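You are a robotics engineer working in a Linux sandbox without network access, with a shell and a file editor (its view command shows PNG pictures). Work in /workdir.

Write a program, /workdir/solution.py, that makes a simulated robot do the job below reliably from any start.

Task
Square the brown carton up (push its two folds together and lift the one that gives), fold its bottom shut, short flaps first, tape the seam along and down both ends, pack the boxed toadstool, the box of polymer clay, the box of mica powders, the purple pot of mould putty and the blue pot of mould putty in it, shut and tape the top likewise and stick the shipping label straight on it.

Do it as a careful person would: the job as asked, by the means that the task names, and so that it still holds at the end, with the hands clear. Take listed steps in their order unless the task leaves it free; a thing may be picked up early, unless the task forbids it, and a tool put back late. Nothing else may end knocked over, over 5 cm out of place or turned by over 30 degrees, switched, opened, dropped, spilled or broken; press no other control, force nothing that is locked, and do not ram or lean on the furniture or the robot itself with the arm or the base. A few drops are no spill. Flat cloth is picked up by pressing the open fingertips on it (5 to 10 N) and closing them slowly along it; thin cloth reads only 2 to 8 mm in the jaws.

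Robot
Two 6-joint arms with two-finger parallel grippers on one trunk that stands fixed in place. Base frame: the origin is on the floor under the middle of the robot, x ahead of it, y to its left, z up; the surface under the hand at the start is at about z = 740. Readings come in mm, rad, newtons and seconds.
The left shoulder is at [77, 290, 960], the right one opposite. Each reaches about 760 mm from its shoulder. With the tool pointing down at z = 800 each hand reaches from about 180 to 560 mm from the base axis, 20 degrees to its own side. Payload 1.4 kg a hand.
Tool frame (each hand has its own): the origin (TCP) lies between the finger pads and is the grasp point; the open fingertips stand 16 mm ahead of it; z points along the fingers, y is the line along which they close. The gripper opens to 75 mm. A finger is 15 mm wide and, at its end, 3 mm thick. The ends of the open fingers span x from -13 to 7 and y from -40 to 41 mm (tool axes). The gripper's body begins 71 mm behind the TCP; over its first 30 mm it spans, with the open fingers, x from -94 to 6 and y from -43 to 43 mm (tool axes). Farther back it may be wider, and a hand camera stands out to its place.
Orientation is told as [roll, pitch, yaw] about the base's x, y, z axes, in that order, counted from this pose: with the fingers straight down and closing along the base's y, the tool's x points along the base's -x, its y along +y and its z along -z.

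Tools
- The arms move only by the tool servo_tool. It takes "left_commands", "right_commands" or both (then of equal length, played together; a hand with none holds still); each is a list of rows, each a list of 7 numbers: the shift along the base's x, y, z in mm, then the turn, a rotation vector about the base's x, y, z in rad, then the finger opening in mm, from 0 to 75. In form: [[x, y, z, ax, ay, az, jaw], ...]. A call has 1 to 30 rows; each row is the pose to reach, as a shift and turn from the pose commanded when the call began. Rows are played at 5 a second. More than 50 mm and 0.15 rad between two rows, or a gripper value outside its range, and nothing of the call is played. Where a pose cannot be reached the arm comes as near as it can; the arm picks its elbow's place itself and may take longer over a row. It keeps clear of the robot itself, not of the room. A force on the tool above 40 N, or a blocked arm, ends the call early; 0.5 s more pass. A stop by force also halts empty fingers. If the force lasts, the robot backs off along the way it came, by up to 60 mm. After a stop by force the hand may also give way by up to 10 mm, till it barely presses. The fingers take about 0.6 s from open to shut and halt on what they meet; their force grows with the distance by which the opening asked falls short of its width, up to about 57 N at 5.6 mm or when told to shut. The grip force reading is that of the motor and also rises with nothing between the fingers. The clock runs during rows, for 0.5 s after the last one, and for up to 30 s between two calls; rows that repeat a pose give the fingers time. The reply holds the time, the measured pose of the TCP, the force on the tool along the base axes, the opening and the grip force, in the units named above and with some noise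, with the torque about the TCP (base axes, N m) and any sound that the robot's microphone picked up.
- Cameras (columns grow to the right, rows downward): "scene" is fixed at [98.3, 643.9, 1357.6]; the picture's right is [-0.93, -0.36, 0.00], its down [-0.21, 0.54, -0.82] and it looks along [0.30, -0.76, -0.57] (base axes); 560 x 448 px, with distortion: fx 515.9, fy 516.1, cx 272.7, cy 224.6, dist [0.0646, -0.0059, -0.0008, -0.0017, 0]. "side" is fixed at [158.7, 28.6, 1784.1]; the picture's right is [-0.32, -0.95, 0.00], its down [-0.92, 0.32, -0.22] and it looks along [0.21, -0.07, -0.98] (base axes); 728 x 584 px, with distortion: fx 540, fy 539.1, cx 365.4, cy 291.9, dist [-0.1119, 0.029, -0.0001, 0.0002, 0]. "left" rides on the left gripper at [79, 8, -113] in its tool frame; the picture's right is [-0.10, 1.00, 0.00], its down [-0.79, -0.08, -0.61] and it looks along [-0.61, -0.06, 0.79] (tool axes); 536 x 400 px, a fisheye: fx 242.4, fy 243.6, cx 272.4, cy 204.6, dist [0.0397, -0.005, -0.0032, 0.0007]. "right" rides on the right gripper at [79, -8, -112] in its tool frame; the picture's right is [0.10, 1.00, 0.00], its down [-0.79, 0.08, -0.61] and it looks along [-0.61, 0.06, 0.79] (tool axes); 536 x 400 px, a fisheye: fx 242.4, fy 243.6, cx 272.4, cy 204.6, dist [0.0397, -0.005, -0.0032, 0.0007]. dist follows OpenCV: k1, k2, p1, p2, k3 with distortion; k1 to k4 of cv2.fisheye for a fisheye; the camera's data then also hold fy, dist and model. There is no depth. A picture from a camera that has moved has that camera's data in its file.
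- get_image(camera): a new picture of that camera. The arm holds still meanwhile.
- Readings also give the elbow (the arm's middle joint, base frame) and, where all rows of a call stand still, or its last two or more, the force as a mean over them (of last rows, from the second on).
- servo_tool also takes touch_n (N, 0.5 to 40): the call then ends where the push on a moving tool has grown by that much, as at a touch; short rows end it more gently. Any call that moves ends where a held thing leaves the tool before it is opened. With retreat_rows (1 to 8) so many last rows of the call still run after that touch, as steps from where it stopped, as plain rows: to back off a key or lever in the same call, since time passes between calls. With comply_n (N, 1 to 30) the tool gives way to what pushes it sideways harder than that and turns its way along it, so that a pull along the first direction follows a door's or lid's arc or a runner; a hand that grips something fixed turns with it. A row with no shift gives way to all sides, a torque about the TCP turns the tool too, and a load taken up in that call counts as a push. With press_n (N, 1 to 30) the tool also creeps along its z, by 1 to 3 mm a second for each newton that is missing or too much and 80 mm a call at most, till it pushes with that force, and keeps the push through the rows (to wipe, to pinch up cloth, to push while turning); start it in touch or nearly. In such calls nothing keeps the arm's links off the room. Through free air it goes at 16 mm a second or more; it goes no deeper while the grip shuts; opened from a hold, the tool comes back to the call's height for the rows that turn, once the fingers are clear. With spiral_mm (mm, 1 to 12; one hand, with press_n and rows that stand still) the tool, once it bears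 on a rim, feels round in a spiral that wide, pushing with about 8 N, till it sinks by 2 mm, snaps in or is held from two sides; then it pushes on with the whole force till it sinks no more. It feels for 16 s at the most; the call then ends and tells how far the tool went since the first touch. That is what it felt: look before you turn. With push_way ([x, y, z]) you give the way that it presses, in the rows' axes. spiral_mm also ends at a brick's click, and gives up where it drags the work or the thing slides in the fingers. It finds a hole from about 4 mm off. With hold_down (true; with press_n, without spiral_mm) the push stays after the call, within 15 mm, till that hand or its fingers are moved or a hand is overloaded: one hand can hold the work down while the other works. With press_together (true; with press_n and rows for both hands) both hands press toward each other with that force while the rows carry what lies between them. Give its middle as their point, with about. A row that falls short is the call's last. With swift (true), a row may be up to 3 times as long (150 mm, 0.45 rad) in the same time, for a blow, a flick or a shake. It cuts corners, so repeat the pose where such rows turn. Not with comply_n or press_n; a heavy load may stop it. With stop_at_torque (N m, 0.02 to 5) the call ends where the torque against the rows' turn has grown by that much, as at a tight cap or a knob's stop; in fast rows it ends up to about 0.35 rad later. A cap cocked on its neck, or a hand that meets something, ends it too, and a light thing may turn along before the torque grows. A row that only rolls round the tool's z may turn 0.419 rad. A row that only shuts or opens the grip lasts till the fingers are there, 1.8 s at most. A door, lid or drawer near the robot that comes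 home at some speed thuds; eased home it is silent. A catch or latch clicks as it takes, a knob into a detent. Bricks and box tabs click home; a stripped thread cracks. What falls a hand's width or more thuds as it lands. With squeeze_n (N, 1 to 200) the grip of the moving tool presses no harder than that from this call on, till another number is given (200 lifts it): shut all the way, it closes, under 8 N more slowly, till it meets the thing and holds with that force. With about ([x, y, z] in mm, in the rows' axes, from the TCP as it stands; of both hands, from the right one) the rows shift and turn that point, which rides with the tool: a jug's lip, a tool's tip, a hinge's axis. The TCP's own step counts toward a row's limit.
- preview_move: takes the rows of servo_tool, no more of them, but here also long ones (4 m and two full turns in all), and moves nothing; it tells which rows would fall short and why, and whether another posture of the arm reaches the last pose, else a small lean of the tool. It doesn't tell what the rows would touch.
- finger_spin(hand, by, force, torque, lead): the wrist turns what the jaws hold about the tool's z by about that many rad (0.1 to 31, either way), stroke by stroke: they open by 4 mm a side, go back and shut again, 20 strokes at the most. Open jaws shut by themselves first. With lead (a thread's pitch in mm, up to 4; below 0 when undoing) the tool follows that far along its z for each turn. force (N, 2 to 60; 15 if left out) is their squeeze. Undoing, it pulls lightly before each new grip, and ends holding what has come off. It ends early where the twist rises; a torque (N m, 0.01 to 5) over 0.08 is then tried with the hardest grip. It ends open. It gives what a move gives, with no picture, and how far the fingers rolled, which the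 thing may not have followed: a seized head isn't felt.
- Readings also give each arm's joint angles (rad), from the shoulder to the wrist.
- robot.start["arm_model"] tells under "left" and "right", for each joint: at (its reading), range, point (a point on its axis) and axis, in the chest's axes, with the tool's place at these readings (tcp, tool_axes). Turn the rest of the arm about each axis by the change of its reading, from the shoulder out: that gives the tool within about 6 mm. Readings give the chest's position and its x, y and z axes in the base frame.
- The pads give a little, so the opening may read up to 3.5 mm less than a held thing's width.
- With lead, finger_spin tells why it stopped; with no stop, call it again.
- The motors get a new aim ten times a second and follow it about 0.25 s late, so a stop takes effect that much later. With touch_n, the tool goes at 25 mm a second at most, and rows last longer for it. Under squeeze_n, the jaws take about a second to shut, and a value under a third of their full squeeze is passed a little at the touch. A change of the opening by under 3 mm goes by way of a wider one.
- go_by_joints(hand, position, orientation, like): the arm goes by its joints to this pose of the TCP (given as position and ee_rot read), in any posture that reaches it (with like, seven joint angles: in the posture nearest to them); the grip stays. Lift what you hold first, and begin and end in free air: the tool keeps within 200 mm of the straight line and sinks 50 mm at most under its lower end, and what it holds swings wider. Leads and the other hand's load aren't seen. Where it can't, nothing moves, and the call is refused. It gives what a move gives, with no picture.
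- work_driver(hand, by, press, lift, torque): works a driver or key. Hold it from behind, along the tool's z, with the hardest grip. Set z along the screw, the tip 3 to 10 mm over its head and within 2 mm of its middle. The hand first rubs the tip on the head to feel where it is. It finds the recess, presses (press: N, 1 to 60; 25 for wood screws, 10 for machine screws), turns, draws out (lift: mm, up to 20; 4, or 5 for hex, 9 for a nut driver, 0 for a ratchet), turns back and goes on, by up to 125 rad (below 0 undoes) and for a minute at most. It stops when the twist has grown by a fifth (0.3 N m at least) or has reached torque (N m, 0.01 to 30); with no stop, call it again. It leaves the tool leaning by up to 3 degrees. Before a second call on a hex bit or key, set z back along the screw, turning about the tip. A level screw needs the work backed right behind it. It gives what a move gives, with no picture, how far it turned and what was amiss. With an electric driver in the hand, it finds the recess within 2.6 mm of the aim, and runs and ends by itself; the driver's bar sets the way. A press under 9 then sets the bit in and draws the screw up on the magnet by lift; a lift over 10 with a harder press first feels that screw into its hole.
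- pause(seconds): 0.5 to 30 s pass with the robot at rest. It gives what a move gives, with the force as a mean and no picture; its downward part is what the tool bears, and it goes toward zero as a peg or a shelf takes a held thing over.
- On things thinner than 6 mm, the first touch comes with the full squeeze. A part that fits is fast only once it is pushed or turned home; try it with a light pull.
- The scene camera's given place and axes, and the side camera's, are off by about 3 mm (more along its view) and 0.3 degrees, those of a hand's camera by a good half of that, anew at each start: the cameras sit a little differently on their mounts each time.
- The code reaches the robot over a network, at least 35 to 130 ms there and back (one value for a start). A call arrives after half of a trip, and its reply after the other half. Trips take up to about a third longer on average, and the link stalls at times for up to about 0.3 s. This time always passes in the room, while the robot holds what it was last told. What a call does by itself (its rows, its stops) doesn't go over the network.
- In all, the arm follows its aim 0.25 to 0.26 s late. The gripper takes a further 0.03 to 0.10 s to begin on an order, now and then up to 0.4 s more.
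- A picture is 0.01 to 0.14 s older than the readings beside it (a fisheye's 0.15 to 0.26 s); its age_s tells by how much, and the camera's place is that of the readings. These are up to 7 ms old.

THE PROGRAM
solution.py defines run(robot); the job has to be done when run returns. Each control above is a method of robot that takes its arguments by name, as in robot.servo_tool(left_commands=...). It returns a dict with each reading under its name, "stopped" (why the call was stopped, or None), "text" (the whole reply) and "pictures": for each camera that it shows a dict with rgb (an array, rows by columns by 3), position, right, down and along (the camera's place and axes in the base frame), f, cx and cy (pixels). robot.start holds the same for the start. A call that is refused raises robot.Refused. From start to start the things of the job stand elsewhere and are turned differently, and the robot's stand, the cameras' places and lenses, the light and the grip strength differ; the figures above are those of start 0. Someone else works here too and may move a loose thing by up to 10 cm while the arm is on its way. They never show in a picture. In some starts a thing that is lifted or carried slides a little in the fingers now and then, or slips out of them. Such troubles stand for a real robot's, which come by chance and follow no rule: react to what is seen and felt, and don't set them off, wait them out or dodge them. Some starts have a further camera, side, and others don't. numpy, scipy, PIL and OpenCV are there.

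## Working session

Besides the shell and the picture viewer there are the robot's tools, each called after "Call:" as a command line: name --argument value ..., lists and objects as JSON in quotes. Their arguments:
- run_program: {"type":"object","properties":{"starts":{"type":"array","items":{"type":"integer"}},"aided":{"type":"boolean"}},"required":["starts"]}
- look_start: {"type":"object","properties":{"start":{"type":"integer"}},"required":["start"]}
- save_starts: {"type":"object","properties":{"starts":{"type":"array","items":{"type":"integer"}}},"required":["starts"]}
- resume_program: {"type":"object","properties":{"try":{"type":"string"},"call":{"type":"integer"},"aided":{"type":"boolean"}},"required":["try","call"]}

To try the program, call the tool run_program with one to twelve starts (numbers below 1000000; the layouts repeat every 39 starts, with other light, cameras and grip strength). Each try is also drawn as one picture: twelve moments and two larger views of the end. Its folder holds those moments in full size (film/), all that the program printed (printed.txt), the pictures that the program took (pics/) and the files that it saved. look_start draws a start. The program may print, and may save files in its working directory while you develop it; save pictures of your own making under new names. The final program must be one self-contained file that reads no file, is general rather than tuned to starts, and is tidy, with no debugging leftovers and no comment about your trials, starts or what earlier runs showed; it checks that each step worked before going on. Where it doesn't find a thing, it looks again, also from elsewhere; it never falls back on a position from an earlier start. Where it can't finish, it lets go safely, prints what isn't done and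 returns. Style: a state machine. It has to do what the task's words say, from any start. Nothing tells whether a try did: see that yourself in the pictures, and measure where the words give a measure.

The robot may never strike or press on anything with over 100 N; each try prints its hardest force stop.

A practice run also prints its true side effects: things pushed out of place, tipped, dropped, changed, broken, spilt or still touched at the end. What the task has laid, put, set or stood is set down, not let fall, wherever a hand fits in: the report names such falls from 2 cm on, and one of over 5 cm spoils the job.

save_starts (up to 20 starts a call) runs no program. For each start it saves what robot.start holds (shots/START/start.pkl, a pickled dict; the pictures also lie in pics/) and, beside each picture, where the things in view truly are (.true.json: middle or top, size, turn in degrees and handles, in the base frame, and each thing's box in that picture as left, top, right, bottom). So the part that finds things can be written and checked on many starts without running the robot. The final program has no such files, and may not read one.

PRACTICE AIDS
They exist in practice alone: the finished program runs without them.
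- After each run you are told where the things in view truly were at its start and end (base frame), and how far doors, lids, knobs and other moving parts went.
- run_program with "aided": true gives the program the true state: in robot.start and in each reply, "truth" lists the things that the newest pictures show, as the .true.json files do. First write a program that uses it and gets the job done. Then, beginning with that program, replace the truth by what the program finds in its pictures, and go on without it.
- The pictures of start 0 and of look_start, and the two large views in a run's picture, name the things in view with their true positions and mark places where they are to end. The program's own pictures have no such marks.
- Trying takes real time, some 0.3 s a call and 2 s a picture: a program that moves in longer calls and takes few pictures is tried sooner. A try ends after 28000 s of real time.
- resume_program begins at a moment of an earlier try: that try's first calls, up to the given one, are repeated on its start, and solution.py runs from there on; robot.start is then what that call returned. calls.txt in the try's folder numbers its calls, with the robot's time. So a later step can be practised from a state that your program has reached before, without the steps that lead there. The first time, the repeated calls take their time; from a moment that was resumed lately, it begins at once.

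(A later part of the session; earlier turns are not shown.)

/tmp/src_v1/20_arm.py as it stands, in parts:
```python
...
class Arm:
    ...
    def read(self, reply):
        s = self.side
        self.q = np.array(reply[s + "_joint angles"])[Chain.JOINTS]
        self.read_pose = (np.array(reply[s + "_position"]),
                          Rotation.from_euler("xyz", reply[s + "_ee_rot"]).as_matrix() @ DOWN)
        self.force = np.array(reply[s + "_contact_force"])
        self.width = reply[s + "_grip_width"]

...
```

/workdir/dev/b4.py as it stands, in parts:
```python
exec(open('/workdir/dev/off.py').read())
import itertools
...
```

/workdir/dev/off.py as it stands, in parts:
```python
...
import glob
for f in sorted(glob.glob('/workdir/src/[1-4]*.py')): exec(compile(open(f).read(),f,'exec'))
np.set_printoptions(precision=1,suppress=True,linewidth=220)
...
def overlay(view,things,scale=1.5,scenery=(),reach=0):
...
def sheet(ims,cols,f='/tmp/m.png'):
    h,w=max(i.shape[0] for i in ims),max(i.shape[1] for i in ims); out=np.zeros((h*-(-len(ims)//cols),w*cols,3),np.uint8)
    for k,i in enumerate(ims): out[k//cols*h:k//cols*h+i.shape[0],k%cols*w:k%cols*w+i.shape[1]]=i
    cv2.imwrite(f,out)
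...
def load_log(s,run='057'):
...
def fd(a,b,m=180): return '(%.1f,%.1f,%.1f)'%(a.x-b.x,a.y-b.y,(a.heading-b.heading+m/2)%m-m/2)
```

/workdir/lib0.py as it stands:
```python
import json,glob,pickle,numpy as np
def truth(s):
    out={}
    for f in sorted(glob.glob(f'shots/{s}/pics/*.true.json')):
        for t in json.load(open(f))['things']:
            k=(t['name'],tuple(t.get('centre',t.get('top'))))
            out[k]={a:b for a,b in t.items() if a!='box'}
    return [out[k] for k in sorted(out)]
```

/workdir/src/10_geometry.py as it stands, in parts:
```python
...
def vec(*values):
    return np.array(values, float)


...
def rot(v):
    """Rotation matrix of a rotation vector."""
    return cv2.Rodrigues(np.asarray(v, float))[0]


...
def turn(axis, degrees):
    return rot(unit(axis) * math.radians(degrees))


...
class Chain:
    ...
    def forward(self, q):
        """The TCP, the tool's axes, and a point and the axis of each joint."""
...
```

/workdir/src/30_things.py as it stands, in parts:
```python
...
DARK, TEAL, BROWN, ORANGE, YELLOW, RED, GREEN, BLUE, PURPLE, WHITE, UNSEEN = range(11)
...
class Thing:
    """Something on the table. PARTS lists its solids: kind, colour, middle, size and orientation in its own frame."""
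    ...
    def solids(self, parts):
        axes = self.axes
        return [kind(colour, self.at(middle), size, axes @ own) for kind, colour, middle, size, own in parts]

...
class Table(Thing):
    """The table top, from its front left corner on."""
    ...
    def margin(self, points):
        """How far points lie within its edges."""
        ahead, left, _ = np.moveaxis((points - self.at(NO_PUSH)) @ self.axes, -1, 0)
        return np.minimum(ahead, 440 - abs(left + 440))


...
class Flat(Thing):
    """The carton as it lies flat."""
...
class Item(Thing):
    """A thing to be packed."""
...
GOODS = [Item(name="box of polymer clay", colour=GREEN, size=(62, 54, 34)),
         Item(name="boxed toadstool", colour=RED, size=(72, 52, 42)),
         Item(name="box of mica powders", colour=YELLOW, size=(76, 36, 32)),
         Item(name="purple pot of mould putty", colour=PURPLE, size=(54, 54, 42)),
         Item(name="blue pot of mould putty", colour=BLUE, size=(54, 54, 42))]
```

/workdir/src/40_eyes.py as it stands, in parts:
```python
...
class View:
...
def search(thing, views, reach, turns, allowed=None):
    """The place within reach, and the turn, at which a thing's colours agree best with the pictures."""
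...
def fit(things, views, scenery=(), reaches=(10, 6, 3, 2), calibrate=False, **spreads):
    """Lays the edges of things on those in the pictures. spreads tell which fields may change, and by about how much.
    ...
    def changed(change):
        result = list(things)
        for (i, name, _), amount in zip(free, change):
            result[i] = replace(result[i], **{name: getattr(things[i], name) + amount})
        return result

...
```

View /tmp/m.png

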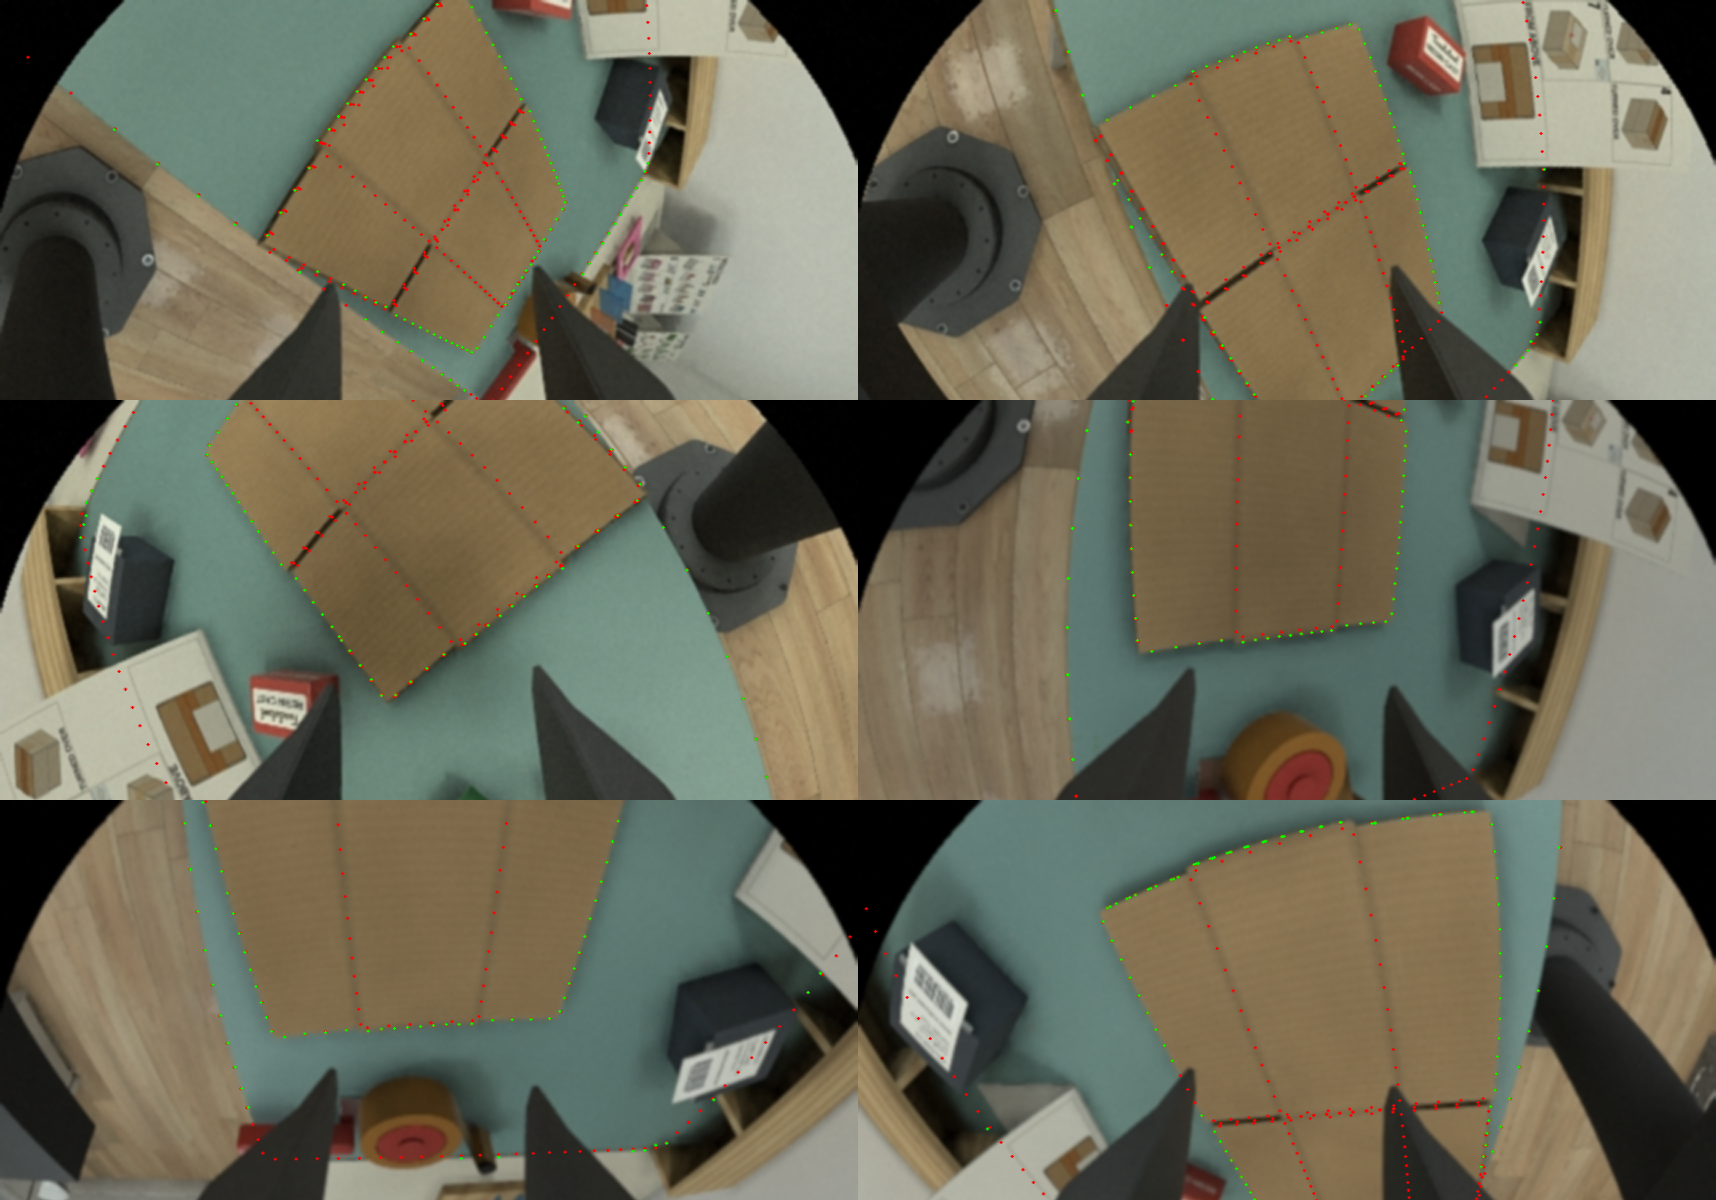

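```bash
cd /workdir; cat > /tmp/t8.py <<'E'
src=open('/workdir/dev/off.py').read().replace("open(f).read(),f","open(f).read().replace('    return changed(values), np','    global COST; COST=(np.minimum((np.concatenate(misses)-A@step)**2,2).mean()**.5,(prior*values**2)[cuts[1]:cuts[1+len(cameras)]].sum(),(prior*values**2)[cuts[1+len(cameras)]:].sum())\\n    return changed(values), np'),f")
exec(src)
import copy
def place(self,q,e):
    p,R=self.mount; p,R=p+R@e[:3],R@rot(e[3:6])
    if not self.arm: return p,R
    q0,way,tau=q; a=self.arm; ch=a.chain
    ch.UPPER=264+e[17]; ch.FORE=vec(245+e[18],0,60)
    qq=q0+e[6:12]+(a.FLEX+e[19:25])*tau-(a.PLAY+e[25:31])*way+e[31:37]*(q0-vec(.5,.3,1.8,.7,1.57,0))
    t,A=ch.forward(qq)[:2]; B=rot((e[15],e[16],0))
    return a.base+e[12:15]+B@(t+A@p-a.base),B@A@R
for s in map(int,sys.argv[1:]):
    rig,eyes,V,L=load_log(s); vs=V[:4]
    table=search(Table(250,280),vs,200,(0,))
    flat=search(Flat(420,-150,90),vs,280,range(-30,31,4),lambda p:table.margin(p)>60)
    (table,flat),sup=fit([table,flat],V,reaches=(30,20,12,6,3,2),calibrate=True)
    print(s,'plain',fd(flat,L['flat']),'%.3f %d %d'%COST)
    H=[eyes.cameras[n] for n in ('left','right')]
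    for c in H: c.place=place.__get__(c); c.error=np.r_[c.error,np.zeros(25)]; c.spread=np.r_[c.spread,np.full(25,1e-7)]; c.jitter=np.r_[c.jitter,np.full(25,1e-7)]
    for v in V:
        if v.camera.arm: v.q=v.raw; v.slip=np.r_[v.slip,np.zeros(25)]
    for name,sl,sp,k in (('shift',slice(12,15),8,1),('tilt',slice(15,17),.015,1e3),('links',slice(17,19),2,1),('flex',slice(19,25),vec(0.001,1,1,4,4,4)/1e3,1e3),('play',slice(25,31),.002,1e3),('gain',slice(31,37),.01,1e3)):
        for c in H: c.spread[sl]=sp
        (table,flat),sup=fit([table,flat],V,reaches=(4,3,2),calibrate=True)
        print('  ',name,fd(flat,L['flat']),'%.3f %d %d'%COST,*[c.error[sl]*k for c in H])
    for c in H: print('    ',c.error[:3],c.error[3:6]*1e3,c.error[6:12]*1e3,c.error[12:15],c.error[15:17]*1e3)
E
python3 /tmp/t8.py 0 1 2 > /tmp/o1 & python3 /tmp/t8.py 7 13 15 > /tmp/o2; wait; cat /tmp/o1 /tmp/o2
```

```text
0 plain (-10.9,4.7,-0.1) 0.633 45 18
   shift (-7.7,0.8,-0.3) 0.626 40 15 [ 8.9 -1.1 -2.7] [ 2.  -4.6  1.4]
   tilt (-7.8,1.6,-0.5) 0.624 43 14 [ 0.2 -6.9] [ 7.2 -7.1]
   links (-7.7,1.3,-0.5) 0.626 42 13 [0.8 1.4] [ 0.  -0.1]
   flex (-7.6,1.0,-0.5) 0.616 41 12 [ 0.  -0.3 -0.1  0.9  0.3  0. ] [ 0.  -0.7  0.3  1.2 -0.6  0. ]
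   play (-7.7,1.1,-0.5) 0.612 42 9 [ 0.6  0.7  1.   0.2 -1.  -0.2] [ 0.4  1.4 -0.3 -0.3 -0.2  0.2]
   gain (-7.6,1.1,-0.5) 0.613 40 9 [-2.5 -0.8  4.   1.2 -2.5  0.3] [-1.1 -4.4 -1.8  2.   2.7  0.4]
     [0.5 2.4 0.1] [-3.4  1.4  1.2] [ 15.7  -4.1   6.5  27.6  28.2 -33.3] [ 6.8  1.2 -2.6] [ 2.2 -6.2]
     [0.5 3.  2.5] [-3.5  2.2  2.7] [ -6.4   3.9  14.1  -4.5  -7.  106.5] [ 0.5 -5.1  1.8] [ 7.  -4.3]
1 plain (6.1,-1.7,-0.3) 0.655 25 14
   shift (3.2,2.2,-0.0) 0.638 21 14 [-6.6  0.9  3.2] [-0.5  1.3  2. ]
   tilt (3.3,2.1,-0.0) 0.603 22 13 [-0.4 -5.9] [ -1.1 -15.9]
   links (3.8,2.0,-0.0) 0.596 21 9 [1.7 2.4] [0.6 2.3]
   flex (4.0,1.9,-0.0) 0.594 19 8 [ 0.  -0.6 -0.1  1.9  0.5  0. ] [-0.  -0.6  0.   1.2  1.  -0. ]
   play (4.0,1.9,-0.0) 0.588 20 7 [-0.1 -0.  -0.3  0.9 -0.2  0.2] [-0.1  0.1  0.   0.   0.4 -0.7]
   gain (3.9,2.0,-0.0) 0.590 17 6 [ 1.7 -0.7  4.3 -0.7 -1.1  0.2] [ 2.2 -2.6  2.4 -1.8 -3.3  0.4]
     [-0.6  0.2 -2.7] [-0.9 -0.9 -0.5] [ -6.7   1.  -10.4 -39.2  -1.9   5.1] [-8.9  2.3  3.8] [-1.1 -6.6]
     [-0.5  0.7  0.2] [ 0.8 -0.1 -0.1] [ -9.    4.7  -4.  -21.7 -33.4 -26.5] [-2.4 -0.5 -0.9] [  0.  -18.8]
2 plain (2.1,-1.7,-0.2) 0.613 23 10
   shift (5.3,8.2,0.4) 0.611 23 8 [-3.2  5.9  0.5] [ 6.   3.3 -0.7]
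   tilt (5.4,9.0,0.4) 0.617 25 7 [ 6.3 -2.1] [ 6.2 -6.4]
   links (6.2,11.8,0.5) 0.602 30 7 [-0.7 -0.8] [ 1.2 -0. ]
   flex (6.1,11.6,0.5) 0.604 30 6 [ 0.  -0.1  0.1 -0.1 -0.1  0. ] [-0.  -0.5  0.2  2.5  0.3 -0. ]
   play (6.2,11.8,0.5) 0.596 30 5 [-0.3  1.   0.3 -0.5  0.5  0.6] [-0.5  0.  -0.3  0.3 -1.  -0.8]
   gain (5.9,11.7,0.5) 0.594 30 4 [-1.  -0.2 -1.5 -4.8  0.9  1.2] [-0.4 -4.  -3.3 -5.  -1.8  1. ]
     [ 0.5  1.9 -0.4] [-3.7  3.5  2.5] [  1.6 -20.4  10.4 -53.8   8.9  -4. ] [-2.2  8.4 -1.1] [ 6.5 -2.8]
     [1.4 0.5 0.7] [2.1 2.1 1.2] [ 12.5 -10.8   3.8 -14.4  16.8  40.4] [ 4.8  6.7 -2.4] [ 4.2 -7.8]
7 plain (-9.6,-16.1,-2.5) 0.738 53 33
   shift (-6.8,-5.3,-0.5) 0.679 41 23 [-15.1   0.3  -4.4] [13.4 -0.1 -6.7]
   tilt (-7.1,-5.0,-0.4) 0.677 42 20 [ 7.4 -2.4] [ 4.9 -5.5]
   links (-6.9,-4.9,-0.4) 0.669 40 17 [1.8 1.5] [ 2.4 -0.7]
   flex (-6.6,-5.0,-0.4) 0.665 37 16 [-0.  -0.7 -0.1  1.4  0.8 -0. ] [ 0.  -0.4  0.2 -0.4  0.3  0. ]
   play (-6.3,-5.2,-0.4) 0.654 38 10 [-0.  -0.6 -1.3 -0.   0.5 -0.5] [-0.9  1.9  0.9 -0.9 -2.   1.3]
   gain (-6.4,-5.1,-0.4) 0.659 36 10 [-1.2 -3.4  0.9 -1.8 -1.9  0.1] [-2.4 -0.5 -0.5  1.  -0.3  0. ]
     [ 0.3  0.5 -2.6] [-1.   2.8  2.2] [  2.6  -8.5 -21.7 -36.4 -42.7 -17.2] [-16.8   2.8  -3. ] [ 6.5 -3.8]
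     [0.5 1.  0.8] [-0.6  1.8  0.6] [ -8.9  -0.4   2.4  79.1  18.3 -38.4] [12.8 -0.6 -6.4] [4.1 0.2]
13 plain (-5.6,-7.4,-0.6) 0.649 32 17
   shift (-5.1,-2.5,0.2) 0.613 25 14 [-7.1  0.8 -0.2] [ 6.7 -3.8 -3.7]
   tilt (-4.1,-2.5,0.3) 0.576 27 13 [-5.2 -9.5] [  0.5 -11.9]
   links (-3.6,-3.7,0.2) 0.568 27 11 [-0.2  2.3] [0.  1.7]
   flex (-3.3,-2.4,0.3) 0.564 26 10 [ 0.  -0.7  0.   1.8 -0.3  0. ] [-0.  -0.5  0.2  2.   0.5 -0. ]
   play (-3.3,-3.3,0.2) 0.559 27 8 [-0.5 -0.4 -0.5  0.6 -0.3  0.3] [-0.5  0.3  0.8  0.5  0.1 -1.1]
   gain (-3.1,-2.1,0.3) 0.557 25 7 [ 3.6 -1.5  0.3 -2.7  0.8 -1.3] [-0.2 -3.3 -0.3 -3.  -2.6 -0.5]
     [1.4 1.3 1. ] [-0.9  4.4  1.4] [  2.7   4.7  -9.7 -24.8  18.4  91. ] [-9.   0.4 -0.6] [ -5.1 -10.4]
     [-0.2  1.9  1.1] [-2.1  0.3  0.6] [-5.6 -0.8  0.3 30.9  1.9 22.3] [ 5.4 -2.6 -5.1] [  2.4 -14.9]
15 plain (-11.2,2.8,-0.2) 0.624 20 12
   shift (-5.5,3.8,-0.2) 0.618 19 9 [ 7.7  1.9 -2.5] [ 5.9 -1.3 -1.3]
   tilt (-5.0,3.5,-0.2) 0.610 20 10 [ 1.5 -4.1] [11.2 -9. ]
   links (-4.8,3.0,-0.2) 0.609 19 9 [0.4 1.3] [0.  1.1]
   flex (-4.5,3.3,-0.2) 0.609 20 7 [ 0.  -0.2 -0.2  2.4  0.5  0. ] [ 0.  -0.8  0.1  2.   0.2  0. ]
   play (-4.6,3.1,-0.2) 0.610 20 6 [-0.3 -0.2 -1.1  0.1 -0.4 -0. ] [ 0.1  0.1 -1.  -0.2 -0.3 -0.4]
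   gain (-4.6,3.5,-0.2) 0.603 20 5 [ 0.9  3.5  0.8 -1.8 -1.7  0.2] [-1.7 -5.  -1.9 -3.8 -0.3  2.1]
     [1.4 1.3 1. ] [-2.2  0.1 -0.3] [ -2.   -9.1  -1.5  46.7  -2.9 -33.6] [ 6.9  1.9 -2.9] [ 1.1 -4.7]
     [1.4 0.5 0.2] [ 0.2  0.3 -0.7] [-5.1  2.6  1.3 23.1 -2.7 -8.3] [ 3.6  1.5 -1.2] [ 13.1 -11.2]
```

```bash
cd /workdir; cat > dev/cal2.py <<'E'
exec(open('/tmp/t8.py').read().split('for s in map')[0])
def prepare(s):
    rig,eyes,V,L=load_log(s); vs=V[:4]
    table=search(Table(250,280),vs,200,(0,))
    flat=search(Flat(420,-150,90),vs,280,range(-30,31,4),lambda p:table.margin(p)>60)
    (table,flat),sup=fit([table,flat],V,reaches=(30,20,12,6,3,2),calibrate=True)
    H=[eyes.cameras[n] for n in ('left','right')]
    for c in H: c.place=place.__get__(c); c.error=np.r_[c.error,np.zeros(25)]; c.spread=np.r_[c.spread,np.full(25,1e-7)]; c.jitter=np.r_[c.jitter,np.full(25,1e-7)]; c.spread[12:15]=10; c.spread[15:17]=.015
    for v in V:
        if v.camera.arm: v.q=v.raw; v.slip=np.r_[v.slip,np.zeros(25)]
    V=[v for v in V if v.camera.arm]
    fit([L['flat']],V,reaches=(15,10,4),calibrate=True,x=.3,y=.3,heading=.3)
    (table,),_=fit([table],V,reaches=(15,10,4))
    items=[]
    for g in GOODS:
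        it=search(replace(g,x=480,y=120),V,280,(0,) if g.round else range(0,180,10),lambda p:table.margin(p)>10)
        t=min(L['items'],key=lambda t:np.hypot(t[1]-it.x,t[2]-it.y)); items.append(replace(it,x=t[1],y=t[2],heading=t[3]))
        if np.hypot(t[1]-it.x,t[2]-it.y)>6: print('MISS',it,t)
    return V,H,L,table,items
E
cat > /tmp/t9.py <<'E'
exec(open('/workdir/dev/cal2.py').read())
@dataclass
class It(Item):
    a:float=0; b:float=0; c:float=0
    def looks(s): return Item.looks(replace(s,size=tuple(vec(*s.size)+(s.a,s.a if s.round else s.b,s.c))))
@dataclass
class G(Gun):
    R:float=112; h:float=48; z:float=28; r:float=73; rh:float=50; hx:float=-129; hy:float=-27; hz:float=25; hl:float=122; hw:float=22; hh:float=32
    def looks(s): return s.solids([(Drum,ORANGE,(0,0,s.z),(s.R,s.R,s.h),LEVEL),(Drum,RED,(0,0,s.z),(s.r,s.r,s.rh),LEVEL),(Block,RED,(s.hx,s.hy,s.hz),(s.hl,s.hw,s.hh),LEVEL)])
@dataclass
class F(Flat):
    w:float=0; l1:float=253; l2:float=246; g:float=7; dz:float=0
    def looks(s): return s.solids([(Block, BROWN, (along, 0, height+s.dz), size, turn(Y, slope)) for along, height, slope, width, length in ((75, 1.8, 0, 210, s.l1), (-75, 10.5, 0, 210, s.l1),(105, 7.9, 2, 150, s.l2), (-105, 4.4, 2, 150, s.l2)) for size in ((width+s.w, 101, 3.5), (width - s.g, length, 3.5))])
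@dataclass
class P(Printer):
    l:float=114; w:float=76; z:float=75; a:float=118; b:float=120; c:float=74; o:float=26
    def looks(s): return s.solids([(Block,DARK,(s.o,0,s.c/2),(s.a,s.b,s.c),LEVEL),(Block,WHITE,(0,0,s.z),(s.l,s.w,1),LEVEL)])
from dataclasses import astuple
for s in map(int,sys.argv[1:]):
    V,H,L,table,items=prepare(s); print(s,fd(table,Thing()))
    fit([L['flat'],L['printer']]+items,V,reaches=(6,3),calibrate=True,x=.3,y=.3,heading=.3)
    for t,names in ((G(*astuple(L['gun'])),'R h z r rh hx hy hz hl hw hh'),(F(*astuple(L['flat'])),'w l1 l2 g dz'),(P(*astuple(L['printer'])),'l w z a b c o')):
        try: (o,),sup=fit([t],V,reaches=(8,5,3,2),**dict(x=.5,y=.5,heading=.3) if t.__class__!=G else dict(heading=.3),**{k:4 for k in names.split()})
        except ValueError: continue
        print('  ',fd(o,t),*['%s=%.1f'%(k,getattr(o,k)) for k in names.split()],sup.sum(0))
        if s==7 and t.__class__==G: sheet([overlay(V[k],[o,L['printer']],reach=3,scale=2)[:480,150:950] for k in np.argsort(-sup[:,0])[:4]],2)
    O,sup=fit([It(*astuple(i)) for i in items],V,reaches=(4,3,2),a=4,b=4,c=4)
    print('  ',*[fd(o,i)+str(vec(o.a,o.b,o.c)) for o,i in zip(O,items)])
E
python3 /tmp/t9.py 1 2 > /tmp/o1 & python3 /tmp/t9.py 7 13 > /tmp/o2; wait; cat /tmp/o1 /tmp/o2
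```

```text
1 (315.9,382.8,-0.1)
   (-0.7,-0.5,0.1) R=107.5 h=48.9 z=28.8 r=75.5 rh=51.3 hx=-123.8 hy=-27.2 hz=27.5 hl=128.2 hw=19.9 hh=28.5 [599 656]
   (-0.3,-0.1,0.1) w=-0.6 l1=252.1 l2=244.6 g=8.2 dz=1.2 [1404 1489]
   (-0.4,-0.1,0.1)[-0.8 -0.5 -1.6] (-0.2,0.1,0.3)[-1.3 -0.8 -1.7] (-0.3,-0.1,0.5)[-1.3 -2.1 -1.5] (0.3,-0.3,0.1)[-2.4  0.   0. ] (-1.0,0.0,0.1)[-0.9  0.  -0.3]
2 (319.1,281.6,-0.5)
   (-1.1,0.3,0.0) R=107.4 h=48.8 z=28.8 r=75.4 rh=51.2 hx=-123.5 hy=-27.8 hz=27.7 hl=127.9 hw=19.7 hh=28.6 [721 802]
   (-0.5,-0.2,0.3) w=-0.1 l1=252.5 l2=245.1 g=7.9 dz=0.6 [1422 1465]
   (-0.0,0.1,0.2) l=115.9 w=77.2 z=75.0 a=110.0 b=116.7 c=70.4 o=30.8 [1208 1291]
   (-0.2,-0.4,0.2)[-0.3 -1.1 -3.8] (0.0,0.1,-0.1)[-1.1 -0.9 -1.5] (-0.3,0.1,0.2)[-0.6 -1.8 -1.7] (0.2,0.1,-0.1)[-2.2  0.  -0.7] (-0.8,0.4,-0.0)[-1.9  0.   0.3]
7 (165.6,334.3,0.0)
   (-0.1,-0.3,-0.1) w=-0.6 l1=251.9 l2=244.9 g=7.9 dz=1.0 [1295 1388]
   (0.1,-0.3,-0.0) l=115.7 w=76.4 z=74.6 a=107.7 b=118.3 c=72.8 o=30.3 [ 979 1045]
   (-0.7,-0.1,0.1)[-1.3  0.1 -0.5] (-0.0,0.0,0.5)[-0.7 -1.4 -2.4] (-0.7,-0.1,-0.0)[-1.  -1.3 -0.5] (-0.6,1.0,-0.0)[-2.3  0.  -0.5] (-0.2,0.7,-0.1)[-2.2  0.  -0.3]
13 (318.3,376.3,-0.3)
   (0.6,-1.5,-0.2) R=108.3 h=47.8 z=28.2 r=76.3 rh=48.6 hx=-124.8 hy=-26.5 hz=27.2 hl=128.8 hw=20.2 hh=28.3 [ 924 1021]
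   (-0.7,0.1,0.4) w=0.2 l1=252.7 l2=245.6 g=7.2 dz=0.6 [1320 1376]
   (0.4,-0.2,0.2) l=115.6 w=76.9 z=74.9 a=107.4 b=118.5 c=72.7 o=30.7 [1437 1516]
   (0.9,-0.4,-0.2)[-0.  -0.8 -2.2] (0.1,-0.1,-0.2)[-1.3 -0.9 -0.4] (-0.3,-0.7,1.2)[-0.8 -1.9 -0.9] (-1.2,-0.3,0.0)[-1.9  0.   0.6] (-1.0,0.8,0.0)[-1.4  0.  -0. ]
```

View /tmp/m.png

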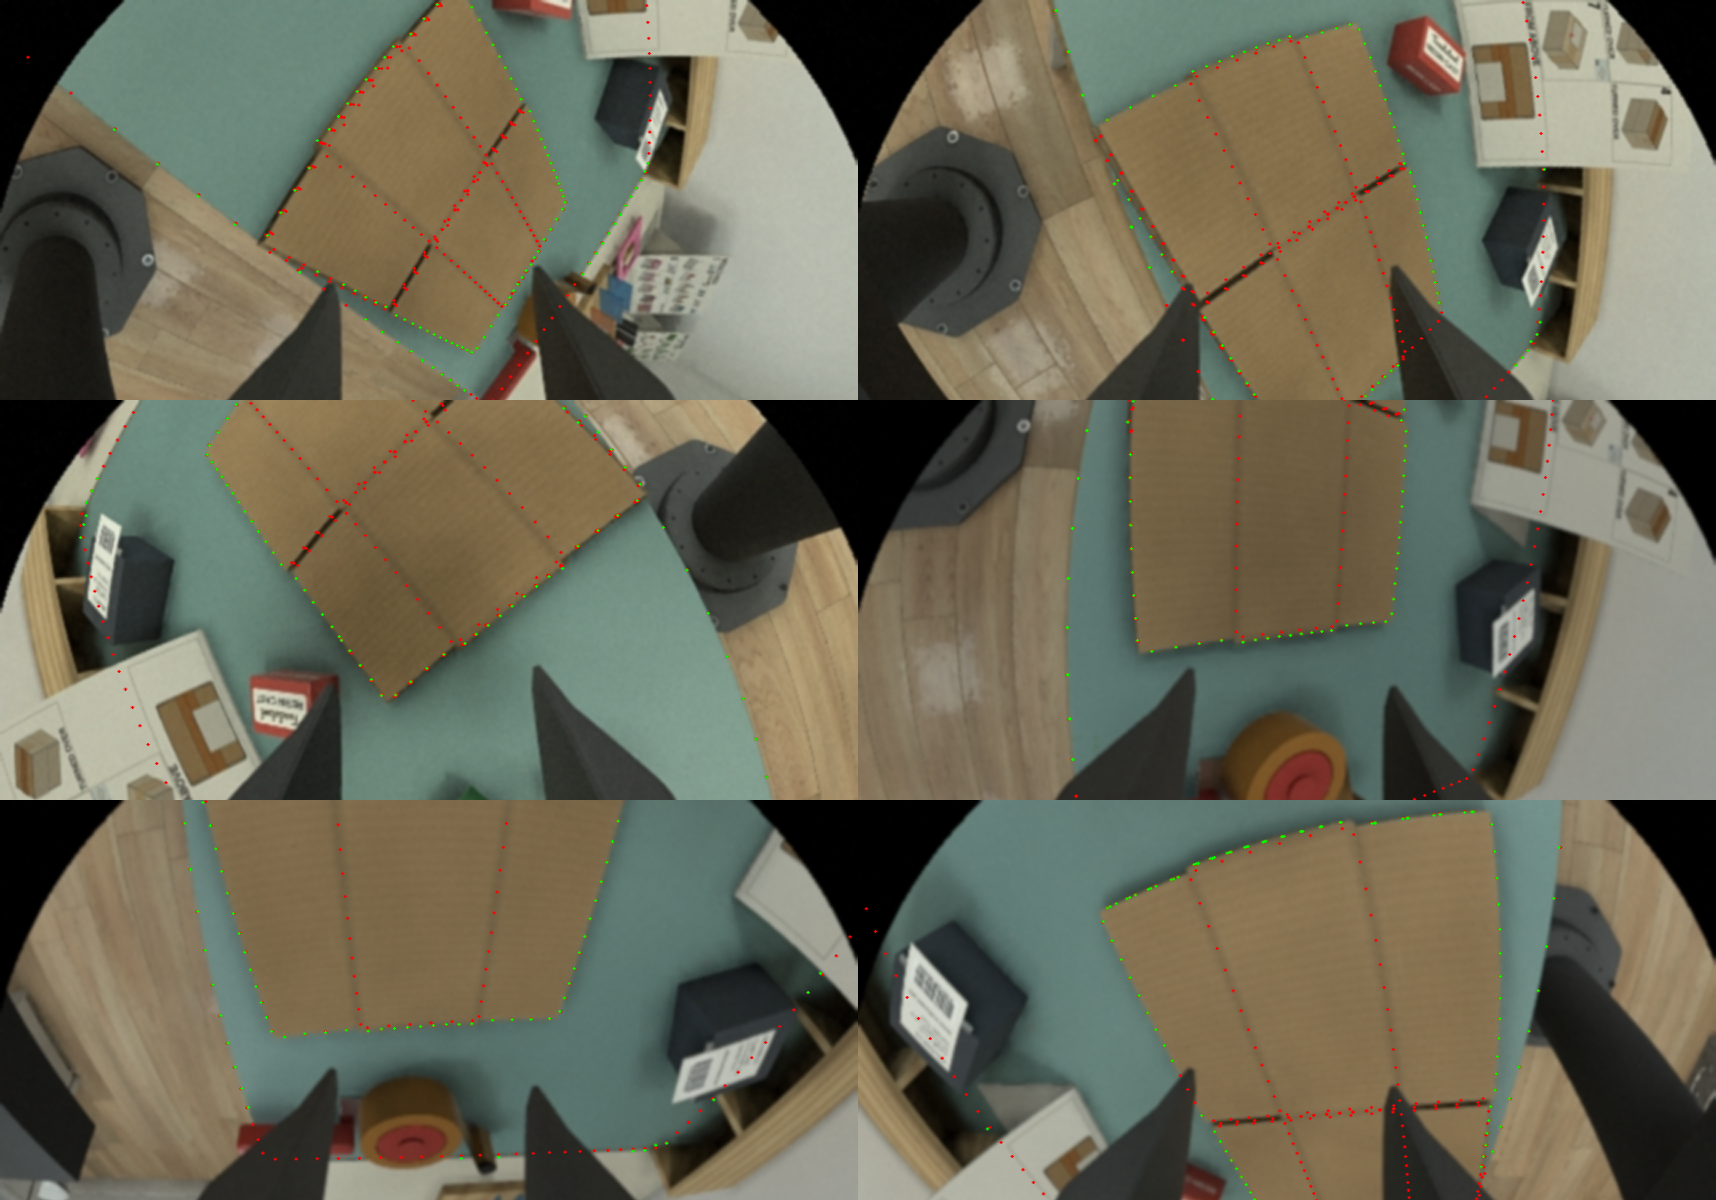

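```bash
cd /workdir; ls; ls src dev; wc -l src/* dev/*.py; cat mk.sh
```

```text
dev
lib0.py
mk.sh
old
pics
runs
shots
solution.py
src
start0
dev:
a10.py
a11.py
a2.py
a3.py
a4.py
a5.py
a6.py
a7.py
a8.py
a9.py
b1.py
b2.py
b3.py
b4.py
c.py
cal2.py
cam.py
collect.py
dbg.py
debug.py
dry.py
e1.py
e10.py
e11.py
e12.py
e13.py
e14.py
e15.py
e16.py
e17.py
e18.py
e19.py
e2.py
e20.py
e21.py
e22.py
e23.py
e24.py
e25.py
e3.py
e4.py
e5.py
e6.py
e7.py
e8.py
e9.py
kin.py
ld.py
m.py
off.py
old_job.py
rig.py
sub.py
true_eyes.py
x.py
x_label2.py

src:
10_geometry.py
20_arm.py
30_things.py
40_eyes.py
50_job.py
   224 src/10_geometry.py
   266 src/20_arm.py
   199 src/30_things.py
   244 src/40_eyes.py
   486 src/50_job.py
    12 dev/a10.py
    20 dev/a11.py
    22 dev/a2.py
    14 dev/a3.py
    70 dev/a4.py
    91 dev/a5.py
    20 dev/a6.py
    14 dev/a7.py
    25 dev/a8.py
    15 dev/a9.py
     9 dev/b1.py
    20 dev/b2.py
    14 dev/b3.py
    13 dev/b4.py
    12 dev/c.py
    19 dev/cal2.py
    53 dev/cam.py
    30 dev/collect.py
    73 dev/dbg.py
    81 dev/debug.py
    30 dev/dry.py
    31 dev/e1.py
    14 dev/e10.py
    15 dev/e11.py
    18 dev/e12.py
    14 dev/e13.py
    22 dev/e14.py
    21 dev/e15.py
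    24 dev/e16.py
    23 dev/e17.py
    18 dev/e18.py
    29 dev/e19.py
    31 dev/e2.py
    19 dev/e20.py
    30 dev/e21.py
    30 dev/e22.py
    16 dev/e23.py
    21 dev/e24.py
    21 dev/e25.py
    25 dev/e3.py
    30 dev/e4.py
    32 dev/e5.py
    28 dev/e6.py
    15 dev/e7.py
    23 dev/e8.py
    20 dev/e9.py
    95 dev/kin.py
     5 dev/ld.py
    12 dev/m.py
    44 dev/off.py
   385 dev/old_job.py
   153 dev/rig.py
     9 dev/sub.py
    25 dev/true_eyes.py
    25 dev/x.py
    25 dev/x_label2.py
  3424 total
#!/bin/bash
# mk.sh [checkpoint.pkl]; env X=extra file, FIRST, LAST, N, S(dry start), CAMS
cd /workdir; cat src/10*.py src/20*.py src/30*.py dev/cam.py dev/true_eyes.py src/50*.py dev/debug.py $X > solution.py
echo "FIRST='$FIRST'; LAST='$LAST'" >> solution.py
if [ -n "$CAMS" ]; then echo "CAMS='$CAMS'.split()" >> solution.py; fi
if [ -n "$1" ]; then echo "STATE='$(base64 -w0 $1)'" >> solution.py; fi
python3 dev/dry.py $S 2>&1 | tail -${N:-3}
```

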